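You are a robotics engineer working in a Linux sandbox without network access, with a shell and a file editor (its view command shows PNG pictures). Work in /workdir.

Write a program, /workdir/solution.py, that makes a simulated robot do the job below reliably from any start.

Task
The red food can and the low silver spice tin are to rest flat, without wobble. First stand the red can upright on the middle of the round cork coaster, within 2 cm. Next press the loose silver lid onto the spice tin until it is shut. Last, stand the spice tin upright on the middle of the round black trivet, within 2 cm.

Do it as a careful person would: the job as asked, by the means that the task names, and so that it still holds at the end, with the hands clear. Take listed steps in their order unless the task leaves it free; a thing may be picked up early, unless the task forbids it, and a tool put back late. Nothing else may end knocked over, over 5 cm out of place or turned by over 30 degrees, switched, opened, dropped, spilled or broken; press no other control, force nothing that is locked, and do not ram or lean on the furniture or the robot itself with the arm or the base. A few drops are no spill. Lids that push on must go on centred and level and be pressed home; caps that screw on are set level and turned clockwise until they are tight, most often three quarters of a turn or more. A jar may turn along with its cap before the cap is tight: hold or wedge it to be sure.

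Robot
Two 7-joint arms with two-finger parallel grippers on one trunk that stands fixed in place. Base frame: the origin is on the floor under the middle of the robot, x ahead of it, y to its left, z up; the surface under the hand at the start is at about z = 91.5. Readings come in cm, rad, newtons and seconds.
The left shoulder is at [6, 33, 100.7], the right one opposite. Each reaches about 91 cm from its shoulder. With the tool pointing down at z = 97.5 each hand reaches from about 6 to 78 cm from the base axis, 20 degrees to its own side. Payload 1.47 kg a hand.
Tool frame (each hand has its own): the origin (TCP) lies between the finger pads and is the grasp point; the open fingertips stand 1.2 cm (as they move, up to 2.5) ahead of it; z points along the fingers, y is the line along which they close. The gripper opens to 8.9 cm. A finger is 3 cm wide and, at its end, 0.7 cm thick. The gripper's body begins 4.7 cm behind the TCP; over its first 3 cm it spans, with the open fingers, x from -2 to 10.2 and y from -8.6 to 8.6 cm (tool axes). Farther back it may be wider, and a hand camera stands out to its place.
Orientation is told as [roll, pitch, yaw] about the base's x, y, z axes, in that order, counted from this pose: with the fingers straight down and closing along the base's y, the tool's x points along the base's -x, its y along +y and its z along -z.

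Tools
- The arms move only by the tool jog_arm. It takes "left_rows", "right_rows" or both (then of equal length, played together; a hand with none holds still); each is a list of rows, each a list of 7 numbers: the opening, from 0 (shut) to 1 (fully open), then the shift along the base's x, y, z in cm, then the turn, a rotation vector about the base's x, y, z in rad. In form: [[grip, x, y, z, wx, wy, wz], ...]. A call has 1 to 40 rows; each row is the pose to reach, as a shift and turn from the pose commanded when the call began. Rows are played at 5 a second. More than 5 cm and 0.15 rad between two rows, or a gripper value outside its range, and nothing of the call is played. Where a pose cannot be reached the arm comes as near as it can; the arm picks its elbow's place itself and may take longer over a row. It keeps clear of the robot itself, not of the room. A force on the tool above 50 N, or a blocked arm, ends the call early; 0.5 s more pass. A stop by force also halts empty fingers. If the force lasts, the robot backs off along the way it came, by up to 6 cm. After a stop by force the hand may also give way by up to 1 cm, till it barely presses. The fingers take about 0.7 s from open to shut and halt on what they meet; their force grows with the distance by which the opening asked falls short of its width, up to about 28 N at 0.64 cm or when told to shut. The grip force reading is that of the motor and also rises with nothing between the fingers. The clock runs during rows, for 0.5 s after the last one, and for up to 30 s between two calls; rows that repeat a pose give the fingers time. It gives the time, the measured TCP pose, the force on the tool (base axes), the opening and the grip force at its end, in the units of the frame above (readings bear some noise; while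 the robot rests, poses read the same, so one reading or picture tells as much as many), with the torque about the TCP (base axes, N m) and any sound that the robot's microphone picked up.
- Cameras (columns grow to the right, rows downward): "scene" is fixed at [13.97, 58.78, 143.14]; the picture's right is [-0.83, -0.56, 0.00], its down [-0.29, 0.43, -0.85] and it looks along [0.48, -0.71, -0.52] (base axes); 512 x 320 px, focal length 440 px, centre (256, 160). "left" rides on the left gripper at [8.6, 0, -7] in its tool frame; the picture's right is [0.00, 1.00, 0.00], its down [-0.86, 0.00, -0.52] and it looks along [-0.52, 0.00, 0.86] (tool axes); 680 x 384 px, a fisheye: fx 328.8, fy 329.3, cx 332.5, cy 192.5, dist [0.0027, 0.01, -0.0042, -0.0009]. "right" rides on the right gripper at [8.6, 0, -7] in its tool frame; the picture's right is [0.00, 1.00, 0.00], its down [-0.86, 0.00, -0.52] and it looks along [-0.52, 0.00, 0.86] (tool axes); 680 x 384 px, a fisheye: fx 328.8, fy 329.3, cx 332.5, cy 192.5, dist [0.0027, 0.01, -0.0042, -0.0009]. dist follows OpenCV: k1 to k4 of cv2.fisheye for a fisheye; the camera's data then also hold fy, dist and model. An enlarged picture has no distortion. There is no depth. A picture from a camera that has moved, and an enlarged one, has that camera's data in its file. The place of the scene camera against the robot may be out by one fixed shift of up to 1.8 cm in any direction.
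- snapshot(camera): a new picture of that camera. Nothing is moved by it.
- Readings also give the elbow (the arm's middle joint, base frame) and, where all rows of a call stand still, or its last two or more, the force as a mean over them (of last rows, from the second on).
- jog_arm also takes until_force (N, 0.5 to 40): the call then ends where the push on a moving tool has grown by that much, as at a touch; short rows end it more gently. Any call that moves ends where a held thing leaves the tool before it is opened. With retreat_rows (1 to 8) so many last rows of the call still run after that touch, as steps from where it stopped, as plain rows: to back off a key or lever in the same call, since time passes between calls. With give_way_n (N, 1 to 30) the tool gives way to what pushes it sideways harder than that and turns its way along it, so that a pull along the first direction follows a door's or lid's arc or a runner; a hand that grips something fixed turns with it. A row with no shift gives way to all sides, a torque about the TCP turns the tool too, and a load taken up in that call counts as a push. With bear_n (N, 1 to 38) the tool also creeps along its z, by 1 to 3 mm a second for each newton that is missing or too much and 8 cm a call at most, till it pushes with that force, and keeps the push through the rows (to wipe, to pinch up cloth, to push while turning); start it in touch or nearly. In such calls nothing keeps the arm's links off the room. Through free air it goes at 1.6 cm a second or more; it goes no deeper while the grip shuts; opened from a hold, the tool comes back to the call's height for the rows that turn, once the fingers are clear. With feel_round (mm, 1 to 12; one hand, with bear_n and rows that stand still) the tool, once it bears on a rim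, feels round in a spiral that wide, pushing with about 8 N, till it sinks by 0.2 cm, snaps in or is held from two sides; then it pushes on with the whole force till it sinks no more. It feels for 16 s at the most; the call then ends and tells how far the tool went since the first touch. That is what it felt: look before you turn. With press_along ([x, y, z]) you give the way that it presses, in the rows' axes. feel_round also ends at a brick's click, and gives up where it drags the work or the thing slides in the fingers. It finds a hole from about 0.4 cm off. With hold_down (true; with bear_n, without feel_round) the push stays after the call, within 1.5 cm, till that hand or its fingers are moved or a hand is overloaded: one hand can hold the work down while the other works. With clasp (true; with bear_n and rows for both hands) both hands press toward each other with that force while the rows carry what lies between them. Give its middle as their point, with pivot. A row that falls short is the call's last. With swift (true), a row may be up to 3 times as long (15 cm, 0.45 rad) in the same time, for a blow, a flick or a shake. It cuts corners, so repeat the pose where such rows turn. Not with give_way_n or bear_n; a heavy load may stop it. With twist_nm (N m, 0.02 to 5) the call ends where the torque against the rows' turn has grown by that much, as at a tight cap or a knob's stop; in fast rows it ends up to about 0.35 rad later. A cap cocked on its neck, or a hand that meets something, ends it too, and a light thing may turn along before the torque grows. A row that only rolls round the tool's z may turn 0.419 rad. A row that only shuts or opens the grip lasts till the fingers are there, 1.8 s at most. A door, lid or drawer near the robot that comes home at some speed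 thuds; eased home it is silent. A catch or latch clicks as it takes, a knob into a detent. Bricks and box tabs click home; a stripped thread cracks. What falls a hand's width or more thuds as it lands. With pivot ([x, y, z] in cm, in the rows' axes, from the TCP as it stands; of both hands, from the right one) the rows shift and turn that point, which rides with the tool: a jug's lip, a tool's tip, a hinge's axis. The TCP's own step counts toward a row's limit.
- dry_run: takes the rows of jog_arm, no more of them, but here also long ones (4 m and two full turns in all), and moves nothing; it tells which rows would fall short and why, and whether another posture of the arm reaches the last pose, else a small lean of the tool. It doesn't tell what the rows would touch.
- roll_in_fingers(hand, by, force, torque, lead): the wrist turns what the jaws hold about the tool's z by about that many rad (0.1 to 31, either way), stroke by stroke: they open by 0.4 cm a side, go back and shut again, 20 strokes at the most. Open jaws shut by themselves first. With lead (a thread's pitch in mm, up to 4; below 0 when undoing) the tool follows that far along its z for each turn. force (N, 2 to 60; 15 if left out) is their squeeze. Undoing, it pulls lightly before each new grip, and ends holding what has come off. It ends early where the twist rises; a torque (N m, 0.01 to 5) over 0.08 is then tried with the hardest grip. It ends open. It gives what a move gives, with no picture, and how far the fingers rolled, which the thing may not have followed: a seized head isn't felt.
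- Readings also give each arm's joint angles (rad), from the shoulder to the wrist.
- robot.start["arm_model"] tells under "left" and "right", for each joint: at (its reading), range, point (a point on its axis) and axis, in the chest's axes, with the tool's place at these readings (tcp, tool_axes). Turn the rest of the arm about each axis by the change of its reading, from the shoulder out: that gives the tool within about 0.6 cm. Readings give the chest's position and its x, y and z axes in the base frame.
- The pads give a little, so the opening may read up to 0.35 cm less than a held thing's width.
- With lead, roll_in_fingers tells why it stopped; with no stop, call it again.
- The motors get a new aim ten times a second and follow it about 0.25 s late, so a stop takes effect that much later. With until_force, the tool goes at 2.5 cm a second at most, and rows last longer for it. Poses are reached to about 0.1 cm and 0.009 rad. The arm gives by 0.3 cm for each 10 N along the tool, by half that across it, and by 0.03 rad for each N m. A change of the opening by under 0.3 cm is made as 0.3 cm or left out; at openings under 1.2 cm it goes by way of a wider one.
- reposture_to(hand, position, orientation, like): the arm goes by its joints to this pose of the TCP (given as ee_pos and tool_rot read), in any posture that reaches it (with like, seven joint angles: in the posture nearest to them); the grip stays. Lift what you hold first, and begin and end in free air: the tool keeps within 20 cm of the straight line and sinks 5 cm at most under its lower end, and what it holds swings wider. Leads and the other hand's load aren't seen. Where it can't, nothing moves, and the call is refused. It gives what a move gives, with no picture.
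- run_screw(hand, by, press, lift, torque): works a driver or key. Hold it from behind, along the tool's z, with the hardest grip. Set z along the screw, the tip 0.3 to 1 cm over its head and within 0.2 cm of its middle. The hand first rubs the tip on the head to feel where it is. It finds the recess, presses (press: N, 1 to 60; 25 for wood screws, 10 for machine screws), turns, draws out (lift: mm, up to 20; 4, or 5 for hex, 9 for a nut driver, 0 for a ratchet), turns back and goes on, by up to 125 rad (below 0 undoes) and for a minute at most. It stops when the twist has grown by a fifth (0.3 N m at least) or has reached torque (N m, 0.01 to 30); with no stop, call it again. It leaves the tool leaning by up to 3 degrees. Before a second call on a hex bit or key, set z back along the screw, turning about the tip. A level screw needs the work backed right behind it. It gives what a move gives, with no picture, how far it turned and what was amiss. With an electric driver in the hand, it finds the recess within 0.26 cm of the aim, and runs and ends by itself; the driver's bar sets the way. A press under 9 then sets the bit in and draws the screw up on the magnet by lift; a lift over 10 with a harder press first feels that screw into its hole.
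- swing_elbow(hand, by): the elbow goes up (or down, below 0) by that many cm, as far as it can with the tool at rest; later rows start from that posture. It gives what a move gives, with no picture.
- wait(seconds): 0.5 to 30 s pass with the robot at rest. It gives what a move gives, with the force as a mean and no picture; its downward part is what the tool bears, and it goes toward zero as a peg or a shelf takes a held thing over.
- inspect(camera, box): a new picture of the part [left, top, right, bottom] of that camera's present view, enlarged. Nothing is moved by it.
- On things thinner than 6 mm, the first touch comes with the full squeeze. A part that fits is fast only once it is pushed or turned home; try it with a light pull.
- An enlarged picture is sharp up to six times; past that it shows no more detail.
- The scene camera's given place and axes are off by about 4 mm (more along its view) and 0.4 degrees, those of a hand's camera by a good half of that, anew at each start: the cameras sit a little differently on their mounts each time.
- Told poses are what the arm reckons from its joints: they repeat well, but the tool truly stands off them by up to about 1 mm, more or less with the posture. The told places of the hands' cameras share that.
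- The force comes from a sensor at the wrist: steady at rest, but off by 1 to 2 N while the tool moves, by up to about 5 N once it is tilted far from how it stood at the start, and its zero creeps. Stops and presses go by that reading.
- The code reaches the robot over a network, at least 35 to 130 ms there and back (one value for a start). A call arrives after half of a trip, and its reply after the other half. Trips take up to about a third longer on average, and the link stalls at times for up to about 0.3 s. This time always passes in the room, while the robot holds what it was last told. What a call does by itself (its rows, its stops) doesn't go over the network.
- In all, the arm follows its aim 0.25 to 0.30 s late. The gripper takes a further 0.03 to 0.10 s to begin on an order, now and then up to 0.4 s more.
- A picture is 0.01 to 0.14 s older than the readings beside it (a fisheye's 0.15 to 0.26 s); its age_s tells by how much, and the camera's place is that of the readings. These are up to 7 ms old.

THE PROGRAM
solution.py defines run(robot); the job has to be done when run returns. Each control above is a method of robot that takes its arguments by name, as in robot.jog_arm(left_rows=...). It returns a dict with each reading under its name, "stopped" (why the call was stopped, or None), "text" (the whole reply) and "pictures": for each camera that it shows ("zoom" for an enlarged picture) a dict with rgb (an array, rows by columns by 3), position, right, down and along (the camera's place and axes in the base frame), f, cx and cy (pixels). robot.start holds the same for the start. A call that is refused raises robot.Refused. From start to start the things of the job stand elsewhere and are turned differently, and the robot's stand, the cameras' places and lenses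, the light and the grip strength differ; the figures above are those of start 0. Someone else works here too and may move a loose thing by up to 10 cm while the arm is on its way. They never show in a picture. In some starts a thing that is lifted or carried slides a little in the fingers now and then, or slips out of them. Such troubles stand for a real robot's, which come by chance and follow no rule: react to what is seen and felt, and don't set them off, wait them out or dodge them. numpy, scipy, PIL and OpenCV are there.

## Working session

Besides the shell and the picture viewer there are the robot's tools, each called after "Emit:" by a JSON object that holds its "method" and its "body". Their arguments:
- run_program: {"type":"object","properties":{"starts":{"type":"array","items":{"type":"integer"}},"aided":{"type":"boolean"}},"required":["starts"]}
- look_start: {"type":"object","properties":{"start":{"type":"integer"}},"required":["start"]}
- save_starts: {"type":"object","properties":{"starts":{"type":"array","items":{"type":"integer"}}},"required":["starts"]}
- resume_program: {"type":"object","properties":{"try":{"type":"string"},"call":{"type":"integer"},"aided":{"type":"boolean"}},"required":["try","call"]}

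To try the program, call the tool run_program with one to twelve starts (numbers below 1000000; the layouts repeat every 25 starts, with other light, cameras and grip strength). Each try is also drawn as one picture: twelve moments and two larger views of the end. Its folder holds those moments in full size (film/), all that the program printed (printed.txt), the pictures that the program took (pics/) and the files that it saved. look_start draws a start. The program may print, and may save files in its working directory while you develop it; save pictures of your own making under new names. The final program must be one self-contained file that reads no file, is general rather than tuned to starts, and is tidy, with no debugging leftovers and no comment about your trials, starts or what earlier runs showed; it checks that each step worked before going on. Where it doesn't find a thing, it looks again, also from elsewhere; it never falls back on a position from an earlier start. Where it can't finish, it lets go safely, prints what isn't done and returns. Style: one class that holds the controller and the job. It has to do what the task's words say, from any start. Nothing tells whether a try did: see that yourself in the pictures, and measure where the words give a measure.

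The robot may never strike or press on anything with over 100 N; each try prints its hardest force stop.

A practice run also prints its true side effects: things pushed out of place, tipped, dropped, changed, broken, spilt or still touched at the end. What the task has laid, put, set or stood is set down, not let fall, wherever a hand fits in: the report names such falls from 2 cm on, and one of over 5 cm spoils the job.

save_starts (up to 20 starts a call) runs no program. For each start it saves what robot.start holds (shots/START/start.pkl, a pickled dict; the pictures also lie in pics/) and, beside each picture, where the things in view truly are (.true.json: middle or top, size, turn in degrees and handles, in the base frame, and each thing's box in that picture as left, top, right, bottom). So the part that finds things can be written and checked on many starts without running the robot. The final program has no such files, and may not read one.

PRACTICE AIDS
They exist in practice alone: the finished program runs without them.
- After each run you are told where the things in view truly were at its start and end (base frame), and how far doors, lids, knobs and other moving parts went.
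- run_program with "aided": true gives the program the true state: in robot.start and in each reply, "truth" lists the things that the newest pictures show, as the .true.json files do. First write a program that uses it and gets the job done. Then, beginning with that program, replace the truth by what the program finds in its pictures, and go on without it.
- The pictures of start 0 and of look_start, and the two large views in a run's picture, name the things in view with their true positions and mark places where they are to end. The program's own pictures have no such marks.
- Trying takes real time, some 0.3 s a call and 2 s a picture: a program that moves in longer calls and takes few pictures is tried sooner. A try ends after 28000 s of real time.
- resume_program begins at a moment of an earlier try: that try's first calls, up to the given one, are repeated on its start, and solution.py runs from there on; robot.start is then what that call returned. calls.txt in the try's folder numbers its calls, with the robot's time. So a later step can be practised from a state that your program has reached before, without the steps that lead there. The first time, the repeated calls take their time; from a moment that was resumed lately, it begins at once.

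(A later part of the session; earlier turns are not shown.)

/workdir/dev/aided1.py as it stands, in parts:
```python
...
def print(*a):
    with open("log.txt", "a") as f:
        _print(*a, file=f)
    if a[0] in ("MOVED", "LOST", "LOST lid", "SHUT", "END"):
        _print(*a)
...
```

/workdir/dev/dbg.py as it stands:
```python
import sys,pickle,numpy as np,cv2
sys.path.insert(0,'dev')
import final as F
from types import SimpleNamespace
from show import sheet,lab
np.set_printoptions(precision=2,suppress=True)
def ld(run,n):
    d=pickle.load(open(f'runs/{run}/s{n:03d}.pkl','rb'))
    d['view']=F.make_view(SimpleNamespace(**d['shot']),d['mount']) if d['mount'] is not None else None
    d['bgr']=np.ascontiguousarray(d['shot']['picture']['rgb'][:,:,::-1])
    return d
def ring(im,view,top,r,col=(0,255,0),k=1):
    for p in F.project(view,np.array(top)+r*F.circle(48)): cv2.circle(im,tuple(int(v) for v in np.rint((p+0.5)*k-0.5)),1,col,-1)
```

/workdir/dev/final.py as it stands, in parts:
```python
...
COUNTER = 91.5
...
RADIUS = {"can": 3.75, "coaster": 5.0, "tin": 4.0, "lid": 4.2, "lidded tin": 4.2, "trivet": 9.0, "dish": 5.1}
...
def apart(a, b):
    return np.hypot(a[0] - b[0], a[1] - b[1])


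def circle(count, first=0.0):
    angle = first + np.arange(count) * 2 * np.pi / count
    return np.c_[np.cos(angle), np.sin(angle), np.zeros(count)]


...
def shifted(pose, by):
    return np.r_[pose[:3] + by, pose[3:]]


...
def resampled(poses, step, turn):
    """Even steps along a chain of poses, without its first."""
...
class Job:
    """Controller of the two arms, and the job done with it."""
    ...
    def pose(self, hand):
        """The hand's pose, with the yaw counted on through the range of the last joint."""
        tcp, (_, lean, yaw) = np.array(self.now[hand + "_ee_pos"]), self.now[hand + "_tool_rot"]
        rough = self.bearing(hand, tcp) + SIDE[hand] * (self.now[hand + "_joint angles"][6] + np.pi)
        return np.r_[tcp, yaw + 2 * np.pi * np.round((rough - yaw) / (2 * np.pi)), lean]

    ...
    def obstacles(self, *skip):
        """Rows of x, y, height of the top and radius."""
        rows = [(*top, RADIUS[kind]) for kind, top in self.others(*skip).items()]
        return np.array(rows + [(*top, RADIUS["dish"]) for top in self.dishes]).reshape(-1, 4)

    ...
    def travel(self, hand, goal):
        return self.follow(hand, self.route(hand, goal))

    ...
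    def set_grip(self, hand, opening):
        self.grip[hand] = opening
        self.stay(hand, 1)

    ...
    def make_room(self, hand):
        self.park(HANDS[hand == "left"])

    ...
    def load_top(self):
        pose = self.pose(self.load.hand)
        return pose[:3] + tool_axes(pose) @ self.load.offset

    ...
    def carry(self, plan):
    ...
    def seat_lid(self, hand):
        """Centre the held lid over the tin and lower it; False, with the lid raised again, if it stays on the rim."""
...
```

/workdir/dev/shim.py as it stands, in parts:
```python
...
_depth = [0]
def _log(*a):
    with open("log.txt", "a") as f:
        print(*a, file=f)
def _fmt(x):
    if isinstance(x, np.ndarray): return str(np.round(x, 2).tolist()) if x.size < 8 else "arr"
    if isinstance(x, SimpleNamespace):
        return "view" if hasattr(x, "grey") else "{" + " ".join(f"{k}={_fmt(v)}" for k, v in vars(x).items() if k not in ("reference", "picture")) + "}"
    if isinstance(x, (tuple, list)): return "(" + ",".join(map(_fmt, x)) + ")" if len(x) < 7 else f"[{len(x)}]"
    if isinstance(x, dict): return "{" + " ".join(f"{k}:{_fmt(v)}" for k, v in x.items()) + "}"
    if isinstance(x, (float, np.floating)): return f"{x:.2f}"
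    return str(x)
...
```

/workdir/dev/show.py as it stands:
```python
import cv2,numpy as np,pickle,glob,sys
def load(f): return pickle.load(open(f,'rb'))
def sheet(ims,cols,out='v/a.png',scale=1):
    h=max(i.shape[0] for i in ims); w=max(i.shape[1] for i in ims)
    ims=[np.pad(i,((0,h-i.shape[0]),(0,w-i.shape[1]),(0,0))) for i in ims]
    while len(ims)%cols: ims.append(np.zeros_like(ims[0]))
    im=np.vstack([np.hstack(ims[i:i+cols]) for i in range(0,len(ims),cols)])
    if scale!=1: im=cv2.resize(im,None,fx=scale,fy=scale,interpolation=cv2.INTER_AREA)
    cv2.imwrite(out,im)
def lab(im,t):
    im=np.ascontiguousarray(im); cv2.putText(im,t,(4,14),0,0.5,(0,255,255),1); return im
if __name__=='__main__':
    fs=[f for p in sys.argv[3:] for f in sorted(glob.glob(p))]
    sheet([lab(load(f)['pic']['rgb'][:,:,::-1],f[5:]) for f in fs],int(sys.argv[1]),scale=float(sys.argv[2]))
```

```bash
cd /workdir && cat > dev/summ.py <<'E'
import sys,glob,re
for f in sorted(glob.glob(f'runs/{sys.argv[1]}*/log.txt')):
    L=open(f).read().split('\n'); T='\n'.join(L)
    ev=[]
    for l in L:
        s=l[7:].strip(); t=l[:6].strip()
        if s.startswith('. sinking'):
            m=re.search(r'= \(([-\d.]+),([-\d.]+)\)',s)
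            if abs(float(m[1]))>0.4 or float(m[2])<0.3: ev.append(f"sink[{s.split(' [')[0][10:]}]{m[1]},{m[2]}")
        elif re.match(r'< (seat_lid|bring|pick|visit|holds|reach_for|survey|peer).*= False',s): ev.append(t+':'+s.split()[1]+'=F')
        elif re.match(r'> (peer|try_lid)',s): ev.append(t+':'+s[2:])
        elif s.startswith('!') and 'changed by as much' not in s and 'snap' not in s: ev.append(t+':'+s[:150])
    fa=[re.findall(r'(\w+):\(([\d.]+)',l) for l in L if 'find_all' in l]
    low=min(((float(v),k) for k,v in fa[0]),default=None) if fa else None
    seat=re.findall(r'> seat_lid.*?< seat_lid',T,re.S)
    seats=[[round(float(z),2) for z in re.findall(r'\(\[[-\d.]+, [-\d.]+, ([\d.]+)\]',x)] for x in seat]
    print(f.split('/')[1],'survey',T.count('> survey'),len(fa),low,'picks',T.count('> pick'),'snap',T.count('snap'),'seat',seats,*ev)
E
python3 dev/summ.py 012
```

```text
012_start204 survey 1 1 (0.34, 'can') picks 3 snap 1 seat [[96.98]]
012_start205 survey 1 1 (0.43, 'can') picks 4 snap 1 seat [[96.93]] sink[lidded tin]-0.64,0.17
012_start206 survey 1 1 (0.4, 'can') picks 5 snap 1 seat [[97.0]] sink[lidded tin]2.88,0.41 188.2:holds=F 188.2:bring=F
012_start207 survey 1 1 (0.44, 'coaster') picks 4 snap 1 seat [[96.92]]
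012_start208 survey 1 1 (0.42, 'coaster') picks 3 snap 1 seat [[96.98]]
012_start209 survey 1 1 (0.35, 'coaster') picks 4 snap 1 seat [[96.96]] sink[can]1.60,0.31 sink[lidded tin]1.36,0.65
012_start210 survey 1 1 (0.44, 'can') picks 3 snap 1 seat [[96.88]]
012_start211 survey 1 1 (0.34, 'can') picks 4 snap 1 seat [[96.94]] sink[lidded tin]0.56,0.22
012_start212 survey 1 1 (0.37, 'can') picks 3 snap 1 seat [[96.94]]
012_start213 survey 1 2 (0.29, 'coaster') picks 4 snap 1 seat [[97.0]]
012_start214 survey 1 1 (0.32, 'tin') picks 4 snap 1 seat [[96.94]]
012_start215 survey 1 1 (0.38, 'coaster') picks 3 snap 1 seat [[96.98]]
```

```bash
cd /workdir && cat > dev/lg.sh <<'E'
#!/bin/bash
# usage: lg.sh run from to
awk -v a=$2 -v b=$3 '{t=substr($0,1,6)+0; if (t>0) c=t; if (c>=a && c<=b) print}' runs/$1/log.txt | sed 's/^\(.\{7\}\) */\1/; s/the force on the tool changed by as much.*\] \[/F [/; s/{cost=[^ ]* //; s/ kind=.*//' | grep -v "< let_go\|< set_down\|< put_lid\|< plan_to" | cut -c1-170
E
chmod +x dev/lg.sh; dev/lg.sh 012_start206 172 235; echo; dev/lg.sh 012_start209 55 72;  dev/lg.sh 012_start209 175 200; echo; grep sinking runs/012_start205/log.txt runs/012_start211/log.txt | sed 's/  */ /g'
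```

```text
 173.3 # 35 right [59.85, 0.18, 106.01, -2.59, 0.0] 8.89
       . measure lidded tin [60.67, 0.86, 98.2] = ([60.76, 0.86, 98.2],0.39)
       . measure lidded tin [59.9, 0.43, 96.4] = ([59.85, 0.19, 96.4],0.93)
 173.3 < look right lidded tin = view {lidded tin:[59.85, 0.19, 96.4]}
 173.3 < visit = True 
 176.4 # 36 right [59.86, 0.19, 99.35, -2.59, 0.0] 8.89
       . measure lidded tin [59.85, 0.19, 96.4] = ([59.84, 0.21, 96.4],0.85)
 180.5 < reach_for right lidded tin -2.59 0.00 = True 
 183.2 # 37 right [59.84, 0.2, 93.93, -2.6, 0.0] 8.36
 183.2 < look right = view {}
 183.2 < pick = True 
 183.2 > bring hand=right start=[59.85, 0.13, 93.9, -2.59, 0.0] end=[53.25, -22.25, 95.7, -2.92, 0.0]
 185.7 # 38 right [59.84, 0.19, 96.38, -2.6, -0.0] 8.36
 185.7 < look right = view {}
       . sinking lidded tin [59.85, 0.2, 98.85] = (-0.00,0.77)
 185.7 < holds view = True [0.01, -0.0, -2.47]
 188.2 # 39 right [59.83, 0.2, 97.72, -2.6, 0.0] 8.36
 188.2 < look right = view {}
       . sinking lidded tin [59.84, 0.21, 100.19] = (2.88,0.41)
 188.2 < holds view = False [0.01, -0.0, 0.41]
 188.2 < bring = False 
 188.2 > set_down
 190.1 ! stopped in row 5 (right hand): F [([59.85, 0.23, 96.99], 8.36)]
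 190.1 > let_go 96.40
 194.5 # 40 right [59.84, 0.23, 105.94, -2.6, -0.0] 8.89
       . measure lidded tin [60.69, 0.73, 98.2] = ([60.9, 0.84, 98.2],0.37)
       . measure lidded tin [59.91, 0.29, 96.4] = ([59.87, 0.17, 96.4],0.95)
 194.5 < look right lidded tin = view {lidded tin:[59.87, 0.17, 96.4]}
 194.5 < stand = False 
 194.5 > stand lidded tin trivet
 194.5 < plan lidded tin [53.25, -22.0, 93.3] trivet = hand=right start=[59.87, 0.17, 93.9, -2.59, 0.0] end=[53.25, -22.0, 95.7, -2.91, 0.0]
 194.5 > visit right [53.25, -22.0, 95.7, -2.91, 0.0] trivet
 198.1 # 41 right [53.26, -22.07, 106.05, -2.91, 0.01] 8.89
 198.1 < look right trivet = view {trivet:[53.25, -22.0, 93.3]}
 198.1 < visit = True 
 198.1 > pick hand=right start=[59.87, 0.17, 93.9, -2.59, 0.0] end=[53.25, -22.0, 95.7, -2.91, 0.0]
 198.1 > visit right [59.87, 0.17, 93.9, -2.59, 0.0] lidded tin
 201.6 # 42 right [59.89, 0.23, 106.0, -2.59, -0.01] 8.89
       . measure lidded tin [60.49, 0.91, 98.2] = ([60.9, 0.93, 98.2],0.34)
       . measure lidded tin [59.67, 0.47, 96.4] = ([59.87, 0.19, 96.4],0.93)
 201.6 < look right lidded tin = view {lidded tin:[59.87, 0.19, 96.4]}
 201.6 < visit = True 
 204.8 # 43 right [59.91, 0.19, 99.41, -2.59, 0.0] 8.89
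       . measure lidded tin [59.87, 0.19, 96.4] = ([59.89, 0.22, 96.4],0.86)
 208.8 < reach_for right lidded tin -2.59 0.00 = True 
 211.6 # 44 right [59.88, 0.21, 93.98, -2.58, 0.0] 8.25
 211.6 < look right = view {}
 211.6 < pick = True 
 211.6 > bring hand=right start=[59.87, 0.17, 93.9, -2.59, 0.0] end=[53.25, -22.0, 95.7, -2.91, 0.0]
 214.0 # 45 right [59.88, 0.16, 96.4, -2.58, 0.0] 8.25
 214.0 < look right = view {}
       . sinking lidded tin [59.88, 0.16, 98.82] = (-0.00,0.79)
 214.0 < holds view = True [0.01, -0.0, -2.42]
 216.5 # 46 right [59.9, 0.14, 97.82, -2.58, 0.0] 8.25
 216.5 < look right = view {}
       . sinking lidded tin [59.9, 0.14, 100.24] = (-0.00,0.84)
 216.5 < holds view = True [0.01, -0.0, -2.42]
 219.5 # 47 right [57.62, -7.25, 97.83, -2.69, 0.0] 8.25
 219.5 < look right = view {}
       . sinking lidded tin [57.63, -7.25, 100.25] = (-0.00,0.90)
 219.5 < holds view = True [0.01, -0.0, -2.42]
 223.4 # 48 right [53.26, -21.94, 97.78, -2.91, 0.0] 8.25
 223.4 < look right trivet = view {trivet:[53.25, -22.25, 93.3]}
       . sinking lidded tin [53.27, -21.94, 100.2] = (-0.00,0.66)
 223.4 < holds view = True [0.01, -0.0, -2.42]
 223.4 < bring = True 
 224.8 > set_down
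 227.3 ! stopped in row 10 (right hand): F [([53.29, -22.27, 95.81], 8.25)]
 227.3 > let_go 98.20
 231.8 # 49 right [53.26, -22.3, 105.98, -2.91, 0.0] 8.89
       . measure lidded tin [53.1, -22.47, 98.2] = ([53.31, -22.28, 98.2],1.00)
 231.8 < look right lidded tin trivet = view {lidded tin:[53.31, -22.28, 98.2] trivet:[53.25, -22.0, 93.3]}
 231.8 < stand = True 
 231.8 > stand can coaster
 231.8 < plan can [48.25, 30.0, 92.3] coaster = hand=left start=[48.04, 30.01, 100.5, 3.07, 0.0] end=[48.25, 30.0, 100.5, 3.07, 0.0]
 231.8 > visit left [48.25, 30.0, 100.5, 3.07, 0.0] coaster can

  57.1 # 12 left [48.96, 17.71, 100.57, 2.8, 0.0] 7.49
  57.1 < look left = view {}
  57.1 < pick = True 
  57.1 > bring hand=left start=[49.0, 17.5, 100.5, 2.8, 0.0] end=[48.0, 20.25, 100.5, 2.85, 0.0]
  59.5 # 13 left [49.0, 17.7, 102.72, 2.8, 0.0] 7.49
  59.5 < look left = view {}
       . sinking can [49.02, 17.69, 105.45] = (1.60,0.31)
  59.5 < holds view = True [0.03, -0.0, -1.13]
  61.9 # 14 left [48.98, 17.66, 103.96, 2.8, 0.0] 7.49
  61.9 < look left = view {}
       . sinking can [49.0, 17.65, 105.09] = (-0.00,0.94)
  61.9 < holds view = True [0.03, -0.0, -1.13]
  64.4 # 15 left [47.97, 20.04, 104.17, 2.84, -0.0] 7.49
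  64.4 < look left coaster = view {coaster:[48.0, 20.0, 92.3]}
       . sinking can [48.0, 20.03, 105.3] = (-0.00,0.91)
  64.4 < holds view = True [0.03, -0.0, -1.13]
  64.4 < bring = True 
  65.7 > set_down
  67.6 ! stopped in row 7 (left hand): F [([48.01, 20.02, 102.77], 7.49)]
  68.8 ! stopped in row 3 (left hand): F [([48.01, 20.01, 102.75], 7.49)]
  68.8 > let_go 103.30
 175.4 # 37 right [62.51, -9.87, 99.45, -2.92, -0.0] 8.9
       . measure lidded tin [62.44, -9.9, 96.4] = ([62.47, -9.89, 96.4],0.85)
 179.3 < reach_for right lidded tin -2.93 0.00 = True 
 182.0 # 38 right [62.44, -9.89, 93.89, -2.92, -0.0] 8.19
 182.0 < look right = view {}
 182.0 < pick = True 
 182.0 > bring hand=right start=[62.47, -9.9, 93.9, -2.93, 0.0] end=[52.0, -30.75, 95.7, -3.09, 0.0]
 184.3 # 39 right [62.49, -9.91, 96.36, -2.93, -0.0] 8.19
 184.3 < look right = view {}
       . sinking lidded tin [62.52, -9.9, 98.88] = (-0.00,0.76)
 184.3 < holds view = True [0.02, 0.0, -2.52]
 186.7 # 40 right [62.41, -9.92, 97.68, -2.92, 0.0] 8.19
 186.7 < look right = view {}
       . sinking lidded tin [62.43, -9.92, 100.2] = (-0.00,0.81)
 186.7 < holds view = True [0.02, 0.0, -2.52]
 189.6 # 41 right [58.95, -16.78, 97.66, -2.98, -0.0] 8.19
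 189.6 < look right = view {}
       . sinking lidded tin [58.97, -16.78, 100.18] = (-0.00,0.88)
 189.6 < holds view = True [0.02, 0.0, -2.52]
 193.3 # 42 right [51.68, -30.51, 97.69, -3.1, -0.0] 8.19
 193.3 < look right trivet = view {trivet:[52.0, -30.75, 93.3]}
       . sinking lidded tin [51.71, -30.51, 100.21] = (1.36,0.65)
 193.3 < holds view = True [0.03, -0.0, -1.16]
 193.3 < bring = True 
 194.6 > set_down
 196.0 ! stopped in row 4 (right hand): F [([52.05, -30.71, 97.12], 8.19)]
 196.0 > let_go 98.20
 200.0 # 43 right [51.98, -30.74, 106.01, -3.09, 0.0] 8.9
       . measure lidded tin [52.13, -30.66, 98.2] = ([52.07, -30.69, 98.2],0.99)
 200.0 < look right lidded tin trivet = view {trivet:[51.75, -30.5, 93.3] lidded tin:[52.07, -30.69, 98.2]}
 200.0 < stand = True 
 200.0 > stand can coaster
 200.0 < plan can [48.0, 20.0, 92.3] coaster = hand=left start=[47.66, 20.08, 100.5, 2.84, 0.0] end=[48.0, 20.0, 100.5, 2.84, 0.0]
 200.0 > visit left [48.0, 20.0, 100.5, 2.84, 0.0] coaster can

runs/012_start205/log.txt: . sinking can [48.95, 27.72, 105.24] = (-0.00,0.90)
runs/012_start205/log.txt: . sinking can [48.21, 30.0, 105.32] = (-0.00,0.88)
runs/012_start205/log.txt: . sinking tin [70.26, 8.58, 98.08] = (-0.00,0.89)
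runs/012_start205/log.txt: . sinking tin [63.24, 3.52, 98.12] = (-0.00,0.82)
runs/012_start205/log.txt: . sinking tin [59.02, 0.53, 98.12] = (-0.00,0.84)
runs/012_start205/log.txt: . sinking lidded tin [58.98, 0.41, 98.81] = (-0.00,0.52)
runs/012_start205/log.txt: . sinking lidded tin [58.98, 0.38, 100.19] = (-0.00,0.52)
runs/012_start205/log.txt: . sinking lidded tin [52.73, -8.56, 100.22] = (-0.00,0.67)
runs/012_start205/log.txt: . sinking lidded tin [44.18, -20.53, 100.22] = (-0.64,0.17)
runs/012_start211/log.txt: . sinking can [49.0, 27.57, 105.21] = (-0.00,0.97)
runs/012_start211/log.txt: . sinking can [48.28, 30.01, 105.29] = (-0.00,0.95)
runs/012_start211/log.txt: . sinking tin [70.7, 8.2, 98.04] = (-0.00,0.89)
runs/012_start211/log.txt: . sinking tin [63.4, 3.23, 98.06] = (-0.00,0.88)
runs/012_start211/log.txt: . sinking tin [58.98, 0.24, 98.13] = (-0.00,0.93)
runs/012_start211/log.txt: . sinking lidded tin [59.04, 0.15, 98.9] = (-0.00,0.44)
runs/012_start211/log.txt: . sinking lidded tin [59.04, 0.15, 100.19] = (-0.00,0.56)
runs/012_start211/log.txt: . sinking lidded tin [55.12, -13.81, 100.18] = (-0.00,0.57)
runs/012_start211/log.txt: . sinking lidded tin [51.28, -27.74, 100.18] = (0.56,0.22)
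```

Emit:
{"method": "run_program", "body": {"starts": [216,217,218,219,220,221,222,223,224,225,226,228]}}

```text
start 216: the program ran to its end; ended at 221 s after 163 calls; force stops 0; side effects: none; picture: runs/013_start216/film.png
truly, at the start (base frame, cm): can of tomatoes middle [49.0, 17.7, 97.8], turned -90.0 degrees; cork coaster middle [48.0, 20.0, 91.9], turned -90.0 degrees; spice tin middle [72.3, -3.1, 93.8], turned 165.0 degrees; trivet middle [53.7, -36.7, 92.4], turned 142.0 degrees; spice tin lid middle [59.0, 3.0, 92.1], turned -90.0 degrees; linen drawer middle [54.3, -20.8, 78.4], slid to 0.0 (shut 0.0, open 36.0); empty ramekin middle [73.0, -20.0, 94.1], turned -90.0 degrees; empty ramekin middle [72.1, 13.7, 94.1], turned -90.0 degrees
truly, at the end (base frame, cm): can of tomatoes middle [48.3, 20.0, 97.8], turned -88.0 degrees; cork coaster middle [48.0, 20.0, 91.9], turned -90.0 degrees; spice tin middle [54.0, -36.7, 95.6], turned 136.0 degrees; trivet middle [53.7, -36.7, 92.4], turned 142.0 degrees; spice tin lid middle [54.0, -36.7, 97.6], turned -170.0 degrees
truly, parts that move: linen drawer slides from 0 (shut) to 360 (open) mm: 0 at the start, 0 to 0 on the way, 0 at the end; utensil drawer slides from 0 (shut) to 360 (open) mm: 0 at the start, 0 to 0 on the way, 0 at the end
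Done.

start 217: the program ran to its end; ended at 234 s after 178 calls; force stops 0; side effects: none; picture: runs/013_start217/film.png
truly, at the start (base frame, cm): can of tomatoes middle [49.0, 17.7, 97.8], turned -90.0 degrees; cork coaster middle [48.0, 20.0, 91.9], turned -90.0 degrees; spice tin middle [74.0, -6.8, 93.8], turned 88.0 degrees; trivet middle [50.5, -19.2, 92.4], turned 8.0 degrees; spice tin lid middle [59.0, 3.0, 92.1], turned -90.0 degrees; empty ramekin middle [72.1, 13.7, 94.1], turned -90.0 degrees
truly, at the end (base frame, cm): can of tomatoes middle [48.2, 20.0, 97.8], turned -85.0 degrees; cork coaster middle [48.0, 20.0, 91.9], turned -90.0 degrees; spice tin middle [50.9, -19.3, 95.6], turned 65.0 degrees; trivet middle [50.5, -19.2, 92.4], turned 8.0 degrees; spice tin lid middle [51.0, -19.2, 97.6], turned -122.0 degrees
truly, parts that move: linen drawer slides from 0 (shut) to 360 (open) mm: 0 at the start, 0 to 0 on the way, 0 at the end; utensil drawer slides from 0 (shut) to 360 (open) mm: 0 at the start, 0 to 0 on the way, 0 at the end; cookbook cover turns from 0 (shut) to 175 (open) degrees: 0 at the start, 0 to 0 on the way, 0 at the end
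Done.

start 218: the program ran to its end; ended at 229 s after 165 calls; force stops 0; side effects: none; picture: runs/013_start218/film.png
truly, at the start (base frame, cm): can of tomatoes middle [54.0, 22.7, 97.8], turned -90.0 degrees; cork coaster middle [53.0, 25.0, 91.9], turned -90.0 degrees; spice tin middle [61.6, -5.1, 93.8], turned -167.0 degrees; trivet middle [54.5, -41.3, 92.4], turned 66.0 degrees; spice tin lid middle [64.0, 8.0, 92.1], turned -90.0 degrees
truly, at the end (base frame, cm): can of tomatoes middle [53.0, 25.1, 97.8], turned -87.0 degrees; cork coaster middle [53.0, 25.0, 91.9], turned -90.0 degrees; spice tin middle [54.8, -41.3, 95.6], turned 157.0 degrees; trivet middle [54.5, -41.3, 92.4], turned 66.0 degrees; spice tin lid middle [54.8, -41.3, 97.6], turned -146.0 degrees
truly, parts that move: utensil drawer slides from 0 (shut) to 360 (open) mm: 0 at the start, 0 to 0 on the way, 0 at the end; linen drawer slides from 0 (shut) to 360 (open) mm: 0 at the start, 0 to 0 on the way, 0 at the end
Done.

start 219: the program ran to its end; ended at 222 s after 163 calls; force stops 0; side effects: none; picture: runs/013_start219/film.png
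truly, at the start (base frame, cm): can of tomatoes middle [49.0, 27.7, 97.8], turned -90.0 degrees; cork coaster middle [48.0, 30.0, 91.9], turned -90.0 degrees; spice tin middle [71.6, 2.4, 93.8], turned -153.0 degrees; trivet middle [46.8, -27.3, 92.4], turned 166.0 degrees; spice tin lid middle [59.0, 13.0, 92.1], turned -90.0 degrees
truly, at the end (base frame, cm): can of tomatoes middle [48.0, 30.1, 97.8], turned -87.0 degrees; cork coaster middle [48.0, 30.0, 91.9], turned -90.0 degrees; spice tin middle [47.0, -27.2, 95.6], turned -165.0 degrees; trivet middle [46.8, -27.3, 92.4], turned 166.0 degrees; spice tin lid middle [47.1, -27.3, 97.6], turned -126.0 degrees
truly, parts that move: utensil drawer slides from 0 (shut) to 360 (open) mm: 0 at the start, 0 to 0 on the way, 0 at the end; cookbook cover turns from 0 (shut) to 175 (open) degrees: 0 at the start, 0 to 0 on the way, 0 at the end; first chapters of the cookbook turns from 0 (shut) to 165 (open) degrees: 0 at the start, 0 to 0 on the way, 0 at the end; linen drawer slides from 0 (shut) to 360 (open) mm: 0 at the start, 0 to 0 on the way, 0 at the end
Done.

start 220: the program ran to its end; ended at 232 s after 165 calls; force stops 0; side effects: none; picture: runs/013_start220/film.png
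truly, at the start (base frame, cm): can of tomatoes middle [54.0, 17.7, 97.8], turned -90.0 degrees; cork coaster middle [53.0, 20.0, 91.9], turned -90.0 degrees; spice tin middle [75.9, -1.2, 93.8], turned 12.0 degrees; trivet middle [49.7, -36.9, 92.4], turned 12.0 degrees; spice tin lid middle [64.0, 3.0, 92.1], turned -90.0 degrees
truly, at the end (base frame, cm): can of tomatoes middle [53.3, 19.9, 97.8], turned -87.0 degrees; cork coaster middle [53.0, 20.0, 91.9], turned -90.0 degrees; spice tin middle [50.0, -36.7, 95.6], turned -18.0 degrees; trivet middle [49.7, -36.9, 92.4], turned 12.0 degrees; spice tin lid middle [50.0, -36.8, 97.6], turned -156.0 degrees
truly, parts that move: linen drawer slides from 0 (shut) to 360 (open) mm: 0 at the start, 0 to 0 on the way, 0 at the end; utensil drawer slides from 0 (shut) to 360 (open) mm: 0 at the start, 0 to 0 on the way, 0 at the end; cookbook cover turns from 0 (shut) to 175 (open) degrees: 0 at the start, 0 to 0 on the way, 0 at the end
Done.

start 221: the program ran to its end; ended at 187 s after 136 calls; force stops 0; side effects: none; picture: runs/013_start221/film.png
truly, at the start (base frame, cm): can of tomatoes middle [54.0, 17.7, 97.8], turned -90.0 degrees; cork coaster middle [53.0, 20.0, 91.9], turned -90.0 degrees; spice tin middle [67.8, -7.5, 93.8], turned -17.0 degrees; trivet middle [46.6, -4.6, 92.4], turned -19.0 degrees; spice tin lid middle [64.0, 3.0, 92.1], turned -90.0 degrees
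truly, at the end (base frame, cm): can of tomatoes middle [53.4, 20.0, 97.8], turned -88.0 degrees; cork coaster middle [53.0, 20.0, 91.9], turned -90.0 degrees; spice tin middle [46.7, -4.2, 95.6], turned -6.0 degrees; trivet middle [46.6, -4.6, 92.4], turned -19.0 degrees
truly, parts that move: linen drawer slides from 0 (shut) to 360 (open) mm: 0 at the start, 0 to 0 on the way, 0 at the end; utensil drawer slides from 0 (shut) to 360 (open) mm: 0 at the start, 0 to 0 on the way, 0 at the end
Done.

start 222: the program ran to its end; ended at 214 s after 166 calls; force stops 0; side effects: none; picture: runs/013_start222/film.png
truly, at the start (base frame, cm): can of tomatoes middle [54.0, 22.7, 97.8], turned -90.0 degrees; cork coaster middle [53.0, 25.0, 91.9], turned -90.0 degrees; spice tin middle [77.3, 4.8, 93.8], turned 12.0 degrees; trivet middle [57.2, -37.1, 92.4], turned -134.0 degrees; spice tin lid middle [64.0, 8.0, 92.1], turned -90.0 degrees; linen drawer middle [59.3, -15.8, 78.4], slid to 0.0 (shut 0.0, open 36.0)
truly, at the end (base frame, cm): can of tomatoes middle [53.1, 25.0, 97.8], turned -88.0 degrees; cork coaster middle [53.0, 25.0, 91.9], turned -90.0 degrees; spice tin middle [57.6, -37.0, 95.6], turned -7.0 degrees; trivet middle [57.2, -37.1, 92.4], turned -134.0 degrees; spice tin lid middle [57.6, -37.0, 97.6], turned -168.0 degrees
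truly, parts that move: linen drawer slides from 0 (shut) to 360 (open) mm: 0 at the start, 0 to 0 on the way, 0 at the end; utensil drawer slides from 0 (shut) to 360 (open) mm: 0 at the start, 0 to 0 on the way, 0 at the end
Done.

start 223: the program ran to its end; ended at 215 s after 167 calls; force stops 0; side effects: none; picture: runs/013_start223/film.png
truly, at the start (base frame, cm): can of tomatoes middle [54.0, 22.7, 97.8], turned -90.0 degrees; cork coaster middle [53.0, 25.0, 91.9], turned -90.0 degrees; spice tin middle [75.8, -2.4, 93.8], turned 100.0 degrees; trivet middle [52.9, -23.0, 92.4], turned 140.0 degrees; spice tin lid middle [64.0, 8.0, 92.1], turned -90.0 degrees
truly, at the end (base frame, cm): can of tomatoes middle [53.2, 25.0, 97.8], turned -87.0 degrees; cork coaster middle [53.0, 25.0, 91.9], turned -90.0 degrees; spice tin middle [53.3, -22.9, 95.6], turned 77.0 degrees; trivet middle [52.9, -23.0, 92.4], turned 140.0 degrees; spice tin lid middle [53.4, -23.0, 97.6], turned -71.0 degrees
truly, parts that move: utensil drawer slides from 0 (shut) to 360 (open) mm: 0 at the start, 0 to 0 on the way, 0 at the end; linen drawer slides from 0 (shut) to 360 (open) mm: 0 at the start, 0 to 0 on the way, 0 at the end
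Done.

start 224: the program ran to its end; ended at 247 s after 178 calls; force stops 0; side effects: none; picture: runs/013_start224/film.png
truly, at the start (base frame, cm): can of tomatoes middle [54.0, 27.7, 97.8], turned -90.0 degrees; cork coaster middle [53.0, 30.0, 91.9], turned -90.0 degrees; spice tin middle [77.9, 3.2, 93.8], turned 49.0 degrees; trivet middle [45.4, -3.6, 92.4], turned 170.0 degrees
truly, at the end (base frame, cm): can of tomatoes middle [53.3, 30.1, 97.8], turned -87.0 degrees; cork coaster middle [53.0, 30.0, 91.9], turned -90.0 degrees; spice tin middle [45.6, -3.7, 95.6], turned 39.0 degrees; trivet middle [45.4, -3.6, 92.4], turned 170.0 degrees
truly, parts that move: utensil drawer slides from 0 (shut) to 360 (open) mm: 0 at the start, 0 to 0 on the way, 0 at the end; linen drawer slides from 0 (shut) to 360 (open) mm: 0 at the start, 0 to 0 on the way, 0 at the end; cookbook cover turns from 0 (shut) to 175 (open) degrees: 0 at the start, 0 to 0 on the way, 0 at the end
Done.

start 225: the program ran to its end; ended at 192 s after 146 calls; force stops 0; side effects: none; picture: runs/013_start225/film.png
truly, at the start (base frame, cm): can of tomatoes middle [54.0, 17.7, 97.8], turned -90.0 degrees; cork coaster middle [53.0, 20.0, 91.9], turned -90.0 degrees; spice tin middle [65.0, 16.4, 93.8], turned 138.0 degrees; trivet middle [51.3, -42.9, 92.4], turned -160.0 degrees; spice tin lid middle [64.0, 3.0, 92.1], turned -90.0 degrees; linen drawer middle [59.3, -20.8, 78.4], slid to 0.0 (shut 0.0, open 36.0)
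truly, at the end (base frame, cm): can of tomatoes middle [53.1, 20.0, 97.8], turned -88.0 degrees; cork coaster middle [53.0, 20.0, 91.9], turned -90.0 degrees; spice tin middle [51.8, -42.6, 95.6], turned 106.0 degrees; trivet middle [51.3, -42.9, 92.4], turned -160.0 degrees; spice tin lid middle [51.8, -42.6, 97.6], turned -141.0 degrees
truly, parts that move: linen drawer slides from 0 (shut) to 360 (open) mm: 0 at the start, 0 to 0 on the way, 0 at the end; utensil drawer slides from 0 (shut) to 360 (open) mm: 0 at the start, 0 to 0 on the way, 0 at the end; cookbook cover turns from 0 (shut) to 175 (open) degrees: 0 at the start, 0 to 0 on the way, 0 at the end
Done.

start 226: the program ran to its end; ended at 185 s after 140 calls; force stops 0; side effects: none; picture: runs/013_start226/film.png
truly, at the start (base frame, cm): can of tomatoes middle [49.0, 17.7, 97.8], turned -90.0 degrees; cork coaster middle [48.0, 20.0, 91.9], turned -90.0 degrees; spice tin middle [56.7, -12.6, 93.8], turned 37.0 degrees; trivet middle [57.1, -38.0, 92.4], turned -15.0 degrees; spice tin lid middle [59.0, 3.0, 92.1], turned -90.0 degrees; linen drawer middle [54.3, -20.8, 78.4], slid to 0.0 (shut 0.0, open 36.0); empty ramekin middle [72.1, 13.7, 94.1], turned -90.0 degrees; empty ramekin middle [73.0, -20.0, 94.1], turned -90.0 degrees
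truly, at the end (base frame, cm): can of tomatoes middle [48.3, 20.0, 97.8], turned -88.0 degrees; cork coaster middle [48.0, 20.0, 91.9], turned -90.0 degrees; spice tin middle [57.4, -38.0, 95.6], turned 10.0 degrees; trivet middle [57.1, -38.0, 92.4], turned -15.0 degrees; spice tin lid middle [57.4, -38.0, 97.6], turned -100.0 degrees
truly, parts that move: linen drawer slides from 0 (shut) to 360 (open) mm: 0 at the start, 0 to 0 on the way, 0 at the end; utensil drawer slides from 0 (shut) to 360 (open) mm: 0 at the start, 0 to 0 on the way, 0 at the end
Done.

start 228: the program ran to its end; ended at 213 s after 163 calls; force stops 0; side effects: none; picture: runs/013_start228/film.png
truly, at the start (base frame, cm): can of tomatoes middle [54.0, 22.7, 97.8], turned -90.0 degrees; cork coaster middle [53.0, 25.0, 91.9], turned -90.0 degrees; spice tin middle [77.7, -0.9, 93.8], turned -1.0 degrees; trivet middle [50.4, -23.2, 92.4], turned -125.0 degrees; spice tin lid middle [64.0, 8.0, 92.1], turned -90.0 degrees
truly, at the end (base frame, cm): can of tomatoes middle [53.2, 24.9, 97.8], turned -88.0 degrees; cork coaster middle [53.0, 25.0, 91.9], turned -90.0 degrees; spice tin middle [50.8, -23.2, 95.6], turned -31.0 degrees; trivet middle [50.4, -23.2, 92.4], turned -125.0 degrees; spice tin lid middle [50.9, -23.3, 97.6], turned -141.0 degrees
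truly, parts that move: utensil drawer slides from 0 (shut) to 360 (open) mm: 0 at the start, 0 to 0 on the way, 0 at the end; linen drawer slides from 0 (shut) to 360 (open) mm: 0 at the start, 0 to 0 on the way, 0 at the end
Done.
```

```bash
cd /workdir && python3 dev/summ.py 013; for f in runs/012*/log.txt runs/013*/log.txt; do echo $f $(grep "< survey" $f | sed 's/.*True//; s/ mount.*//; s/, 9[0-9]\.[0-9]\]/]/g; s/, 10[0-9]\.[0-9]\]/]/g; s/ dishes.*//'); done | cut -c10-
```

```text
013_start216 survey 1 1 (0.33, 'coaster') picks 4 snap 1 seat [[96.96]]
013_start217 survey 1 1 (0.33, 'coaster') picks 5 snap 1 seat [[96.95]] sink[tin]3.20,0.66 91.6:holds=F 91.6:bring=F
013_start218 survey 1 1 (0.37, 'can') picks 4 snap 1 seat [[96.96]]
013_start219 survey 1 1 (0.32, 'can') picks 4 snap 1 seat [[97.0]]
013_start220 survey 1 1 (0.36, 'tin') picks 4 snap 1 seat [[96.92]]
013_start221 survey 1 1 (0.4, 'lid') picks 3 snap 1 seat [[96.93]] sink[lidded tin]-0.00,0.26
013_start222 survey 1 1 (0.3, 'tin') picks 4 snap 1 seat [[96.98]]
013_start223 survey 1 1 (0.36, 'tin') picks 4 snap 1 seat [[97.05]] sink[tin]1.68,0.90
013_start224 survey 1 2 (0.26, 'can') picks 4 snap 1 seat [[97.01]]
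013_start225 survey 1 1 (0.44, 'lid') picks 3 snap 1 seat [[96.95]]
013_start226 survey 1 1 (0.36, 'coaster') picks 3 snap 1 seat [[97.09]]
013_start228 survey 1 1 (0.33, 'tin') picks 4 snap 1 seat [[96.98]]
start204/log.txt {can:[54.25, 22.75] tin:[66.0, 18.5] lid:[63.8, 7.8] coaster:[52.75, 25.0] trivet:[63.5, -41.75]}
start205/log.txt {can:[49.25, 28.0] tin:[70.75, 8.75] lid:[58.8, 13.05] coaster:[48.0, 30.0] trivet:[44.0, -20.5]}
start206/log.txt {can:[49.25, 27.75] tin:[71.5, 10.75] lid:[59.05, 12.8] coaster:[48.0, 30.0] trivet:[53.25, -22.25]}
start207/log.txt {can:[54.0, 22.5] tin:[62.75, -7.5] lid:[63.8, 7.8] coaster:[52.75, 25.0] trivet:[53.0, -36.0]}
start208/log.txt {can:[22.0, 61.5] tin:[32.5, 51.0] lid:[39.55, 57.8] coaster:[19.75, 62.25] trivet:[57.75, 17.0]}
start209/log.txt {can:[49.0, 17.5] tin:[75.75, 1.5] lid:[58.8, 2.8] coaster:[48.0, 20.25] trivet:[52.0, -30.75]}
start210/log.txt {can:[39.0, 17.75] tin:[63.0, -5.0] lid:[48.8, 3.05] coaster:[38.0, 20.25] trivet:[44.75, -16.75]}
start211/log.txt {can:[49.0, 27.5] tin:[71.25, 8.25] lid:[58.8, 12.8] coaster:[48.0, 30.0] trivet:[51.5, -28.25]}
start212/log.txt {can:[49.25, 22.75] tin:[56.25, -2.5] lid:[59.05, 8.05] coaster:[48.0, 25.0] trivet:[54.25, -36.25]}
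start213/log.txt {can:[54.25, 22.5] tin:[79.25, 3.0] lid:[64.05, 7.8] coaster:[53.25, 25.0] trivet:[53.25, -27.25]}
start214/log.txt {can:[54.0, 22.5] tin:[79.0, 6.0] lid:[63.8, 8.05] coaster:[52.75, 25.0] trivet:[47.5, -25.5]}
start215/log.txt {can:[49.25, 22.75] tin:[58.25, -2.25] lid:[58.8, 8.05] coaster:[48.0, 25.0] trivet:[48.75, -31.5]}
start216/log.txt {can:[49.25, 17.75] tin:[72.75, -3.0] lid:[58.8, 3.05] coaster:[48.0, 20.25] trivet:[54.0, -37.0]}
start217/log.txt {can:[49.25, 17.5] tin:[74.5, -6.75] lid:[58.8, 3.05] coaster:[48.0, 20.25] trivet:[51.0, -19.25]}
start218/log.txt {can:[54.25, 22.5] tin:[61.75, -5.0] lid:[63.8, 7.8] coaster:[53.0, 25.0] trivet:[55.0, -41.5]}
start219/log.txt {can:[49.25, 28.0] tin:[72.0, 2.5] lid:[58.8, 13.05] coaster:[48.0, 30.25] trivet:[46.5, -27.5]}
start220/log.txt {can:[54.0, 17.75] tin:[76.0, -1.0] lid:[63.8, 3.05] coaster:[52.75, 20.25] trivet:[50.0, -37.0]}
start221/log.txt {can:[54.0, 17.75] tin:[68.0, -7.5] lid:[63.8, 3.05] coaster:[52.75, 20.0] trivet:[47.0, -4.5]}
start222/log.txt {can:[54.0, 22.75] tin:[77.5, 5.0] lid:[63.8, 8.05] coaster:[52.75, 25.0] trivet:[57.75, -37.5]}
start223/log.txt {can:[54.0, 22.5] tin:[76.0, -2.25] lid:[63.8, 8.05] coaster:[52.75, 25.0] trivet:[53.25, -23.0]}
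start224/log.txt {can:[54.25, 27.75] tin:[78.25, 3.25] lid:[63.8, 12.8] coaster:[53.0, 30.0] trivet:[45.75, -3.5]}
start225/log.txt {can:[54.0, 17.75] tin:[65.25, 16.5] lid:[64.05, 3.05] coaster:[53.0, 20.25] trivet:[51.75, -43.0]}
start226/log.txt {can:[49.25, 17.5] tin:[56.75, -12.5] lid:[59.05, 3.05] coaster:[48.0, 20.25] trivet:[57.5, -38.0]}
start228/log.txt {can:[54.25, 22.5] tin:[78.25, -1.0] lid:[64.05, 8.05] coaster:[53.0, 25.25] trivet:[50.75, -23.5]}
```

```bash
cd /workdir && dev/lg.sh 013_start217 80 125 | grep -v "measure"; grep -A3 -B8 "sinking tin.*1.68" runs/013_start223/log.txt | sed 's/^\(.\{7\}\) */\1/' | cut -c1-150; python3 - <<'E'
import sys; sys.path.insert(0,'dev')
from dbg import *
import re
L=open('runs/013_start217/log.txt').read()
ns=[int(m[2]) for m in re.finditer(r'([\d.]+) +# (\d+)',L) if 80<float(m[1])<100]
sheet([lab(ld('013_start217',n)['bgr'],str(n)) for n in ns],3,scale=0.7)
E
```

```text
  82.2 # 17 right [72.83, -8.38, 99.15, -2.25, 0.35] 8.88
  86.2 < reach_for right tin -2.25 0.35 = True 
  88.8 # 18 right [73.91, -7.0, 94.0, -2.25, 0.35] 7.88
  88.8 < look right = view {}
  88.8 < pick = True 
  88.8 > bring hand=right start=[74.5, -6.75, 93.9, -2.25, 0.35] end=[64.5, -8.75, 93.9, -2.92, 0.35]
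  91.6 # 19 right [73.91, -7.0, 95.98, -2.25, 0.35] 7.72
  91.6 < look right = view {lid:[58.8, 3.05, 92.7]}
       . sinking tin [73.96, -6.94, 98.08] = (3.20,0.66)
  91.6 < holds view = False [-0.3, 0.0, 1.06]
  91.6 < bring = False 
  91.6 > set_down
  91.6 > let_go 96.10
  96.4 # 20 right [71.62, -9.74, 106.03, -2.25, 0.35] 8.88
  96.4 < look right tin = view {lid:[58.8, 3.05, 92.7] tin:[74.03, -6.78, 96.1]}
  96.4 > put_lid_on
  96.4 < plan lid [74.03, -6.78, 96.1] tin = None 
  96.4 > plan_to_free_spot tin (lid,trivet)
  96.4 < plan tin [64.5, -8.75, 91.5] = hand=right start=[74.03, -6.78, 93.9, -2.42, 0.2] end=[64.5, -8.75, 93.9, -3.1, 0.2]
  96.4 > pick hand=right start=[74.03, -6.78, 93.9, -2.42, 0.2] end=[64.5, -8.75, 93.9, -3.1, 0.2]
  96.4 > visit right [74.03, -6.78, 93.9, -2.42, 0.2] tin
  99.1 # 21 right [71.17, -8.82, 105.98, -2.42, 0.2] 8.88
  99.1 < look right tin = view {lid:[58.8, 3.05, 92.7] tin:[74.04, -6.78, 96.1]}
  99.1 < visit = True 
 102.2 # 22 right [73.21, -7.47, 99.09, -2.43, 0.2] 8.88
 106.2 < reach_for right tin -2.42 0.20 = True 
 108.8 # 23 right [74.02, -6.8, 93.97, -2.43, 0.2] 7.8
 108.8 < look right = view {lid:[58.8, 3.05, 92.7]}
 108.8 < pick = True 
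 108.8 > bring hand=right start=[74.03, -6.78, 93.9, -2.42, 0.2] end=[64.5, -8.75, 93.9, -3.1, 0.2]
 111.3 # 24 right [73.99, -6.87, 95.94, -2.43, 0.2] 7.8
 111.3 < look right = view {lid:[58.8, 3.05, 92.7]}
       . sinking tin [73.97, -6.88, 98.07] = (-0.00,0.78)
 111.3 < holds view = True [0.4, -0.0, -2.09]
 114.3 # 25 right [69.31, -7.81, 95.94, -2.76, 0.2] 7.8
 114.3 < look right = view {}
       . sinking tin [69.29, -7.82, 98.07] = (-0.00,0.79)
 114.3 < holds view = True [0.4, -0.0, -2.09]
 117.3 # 26 right [64.52, -8.73, 95.95, -3.1, 0.2] 7.8
 117.3 < look right = view {}
       . sinking tin [64.49, -8.73, 98.08] = (-0.00,0.79)
 117.3 < holds view = True [0.4, -0.0, -2.09]
 117.3 < bring = True 
 118.6 > set_down
 121.1 ! stopped in row 10 (right hand): F [([64.55, -8.71, 93.96], 7.8)]
 121.1 > let_go 96.10
       . measure tin [75.75, -2.36, 96.1] = ([75.72, -2.42, 96.1],0.79)
  79.6 < reach_for left tin 2.68 0.50 = True 
  82.2 # 18 left [75.71, -2.38, 93.93, 2.68, 0.5] 7.92
  82.2 < look left = view {}
  82.2 < pick = True 
  82.2 > bring {cost=6.04 hand=left start=[76.0, -2.25, 93.9, 2.68, 0.5] end=[56.25, -2.0, 93.9, 2.53, 0.5] kind=tin spot=[56.25, -2.0, 91.5] base=Non
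  85.0 # 19 left [75.73, -2.42, 95.92, 2.68, 0.5] 7.75
  85.0 < look left = view {}
       . sinking tin [75.76, -2.44, 98.09] = (1.68,0.90)
  85.0 < holds view = True [0.27, -0.0, -0.41]
  87.2 # 20 left [75.76, -2.41, 97.59, 2.68, 0.5] 7.75
  87.2 < look left = view {}
```

View /workdir/v/a.png

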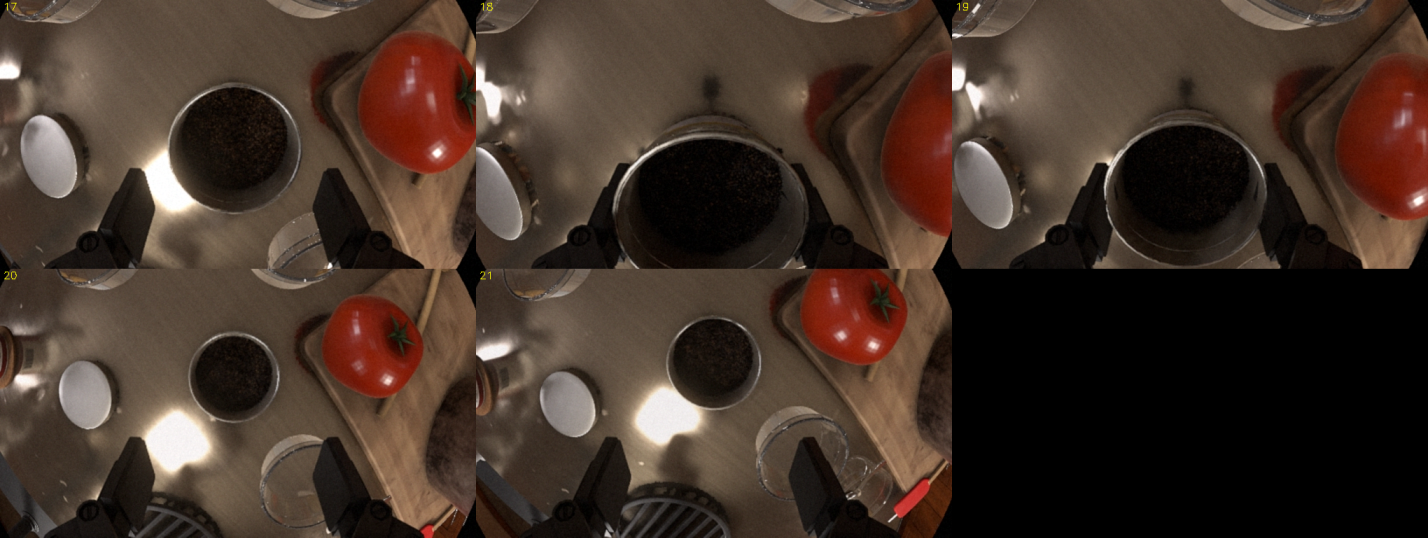

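```bash
cd /workdir && cat > dev/inject.py <<'E'


# ---- practice harness: emulated drops and moved things ----
MODE = "@MODE@"
_rng = None
_plan = {}
_init = Job.__init__
def _init2(self, robot):
    global _rng
    _init(self, robot)
    if _rng is None:
        _rng = np.random.default_rng(int(abs(robot.start["left_ee_pos"][0] * 1000 + robot.start["right_ee_pos"][1] * 77777)))
        self.main = True
        if "drop" in MODE:
            _plan["drop"] = {"can": int(_rng.integers(1, 3)), "tin": int(_rng.integers(1, 4)), "lid": int(_rng.integers(2, 6)), "lidded tin": int(_rng.integers(3, 5))}
        if "move" in MODE:
            _plan["move"] = {k: str(_rng.choice(["visit", "visit", "reach"])) for k in ("can", "tin", "lid", "lidded tin") if _rng.random() < 0.6}
            _plan["shift"] = {k: str(_rng.choice(["visit", "bring"])) for k in ("coaster", "trivet", "tin") if _rng.random() < 0.6}
        _log("PLAN", _plan)
Job.__init__ = _init2
_follow = Job.follow
def _follow2(self, hand, path, step=None, **options):
    todo = _plan.get("drop", {})
    if hasattr(self, "main") and self.load and self.load.kind in todo:
        kind = self.load.kind
        todo[kind] -= 1
        if todo[kind] == 0:
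            del todo[kind]
            path = resampled([self.pose(hand), *path], 0.5, 0.1)
            cut = max(1, int(len(path) * _rng.uniform(0.2, 1.0)))
            _follow(self, hand, path[:cut], step, **options)
            self.set_grip(hand, 1.0); self.set_grip(hand, 0.0)
            _log(f"{self.now['time']:6.1f}", "@ DROP", kind, _fmt(self.load_top()), self.now[hand + "_width"], _fmt(self.places))
            return self.now[hand + "_width"] > 6 and (cut == len(path) or _follow(self, hand, path[cut:], step, **options))
    return _follow(self, hand, path, step, **options)
Job.follow = _follow2
def _really_move(self, kind, hand):
    helper = Job(self.robot); helper.now = self.now; helper.mount = self.mount; helper.places = dict(self.places); helper.dishes = self.dishes
    back = self.pose(hand)
    _depth[0] += 20
    for _ in range(60):
        spot = np.r_[self.places[kind][:2] + _rng.uniform(6, 10) * circle(1, _rng.uniform(0, 6.3))[0, :2], COUNTER]
        ob = helper.obstacles(kind)
        if (apart(ob.T, spot) - ob[:, 3] - RADIUS[kind]).min() < 1.0 or not self.places["can"][0] - 5 < spot[0] < self.places["can"][0] + 23: continue
        plan = helper.plan(kind, spot)
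        if plan:
            helper.carry(plan); helper.make_room(hand); helper.travel(hand, back); break
    _depth[0] -= 20
    self.now = helper.now
    _log(f"{self.now['time']:6.1f}", "@ MOVED", kind, _fmt(self.places[kind]), "to", _fmt(helper.places.get(kind)))
def _shift(self, kind):
    was = self.places[kind]
    self.places[kind] = was + _rng.uniform(5, 10) * circle(1, _rng.uniform(0, 6.3))[0]
    _log(f"{self.now['time']:6.1f}", "@ SHIFT belief", kind, _fmt(was), "to", _fmt(self.places[kind]))
_visit = Job.visit
def _visit2(self, hand, pose, kind, *also):
    if hasattr(self, "main"):
        if _plan.get("move", {}).get(kind) == "visit":
            del _plan["move"][kind]; _really_move(self, kind, hand)
        elif _plan.get("shift", {}).get(kind) == "visit":
            del _plan["shift"][kind]; was = self.places[kind]; _shift(self, kind); pose = shifted(pose, self.places[kind] - was)
    return _visit(self, hand, pose, kind, *also)
Job.visit = _visit2
_reach = Job.reach_for
def _reach2(self, hand, kind, *a):
    if hasattr(self, "main") and _plan.get("move", {}).get(kind) == "reach":
        del _plan["move"][kind]; _really_move(self, kind, hand)
    return _reach(self, hand, kind, *a)
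Job.reach_for = _reach2
_bring = Job.bring
def _bring2(self, plan):
    if hasattr(self, "main") and _plan.get("shift", {}).get(plan.base) == "bring":
        del _plan["shift"][plan.base]; _shift(self, plan.base)
    return _bring(self, plan)
Job.bring = _bring2
E
cat > dev/mk.sh <<'E'
#!/bin/bash
cd /workdir
if [ -z "$1" ]; then cat dev/final.py dev/shim.py > solution.py; else (cat dev/final.py dev/shim.py; sed "s/@MODE@/$1/" dev/inject.py) > solution.py; fi
python3 -c "import ast;ast.parse(open('solution.py').read())"
E
chmod +x dev/mk.sh; cp dev/final.py dev/final_v1.py; dev/mk.sh drop
sed -i "s/elif s.startswith('!') and/elif s.startswith('@'): ev.append('\\\\n   '+t+':'+s.split('{')[0])\n        elif s.startswith('!') and/" dev/summ.py; tail -12 dev/summ.py | head -6
```

```text
        if s.startswith('. sinking'):
            m=re.search(r'= \(([-\d.]+),([-\d.]+)\)',s)
            if abs(float(m[1]))>0.4 or float(m[2])<0.3: ev.append(f"sink[{s.split(' [')[0][10:]}]{m[1]},{m[2]}")
        elif re.match(r'< (seat_lid|bring|pick|visit|holds|reach_for|survey|peer).*= False',s): ev.append(t+':'+s.split()[1]+'=F')
        elif re.match(r'> (peer|try_lid)',s): ev.append(t+':'+s[2:])
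        elif s.startswith('@'): ev.append('\n   '+t+':'+s.split('{')[0])
```

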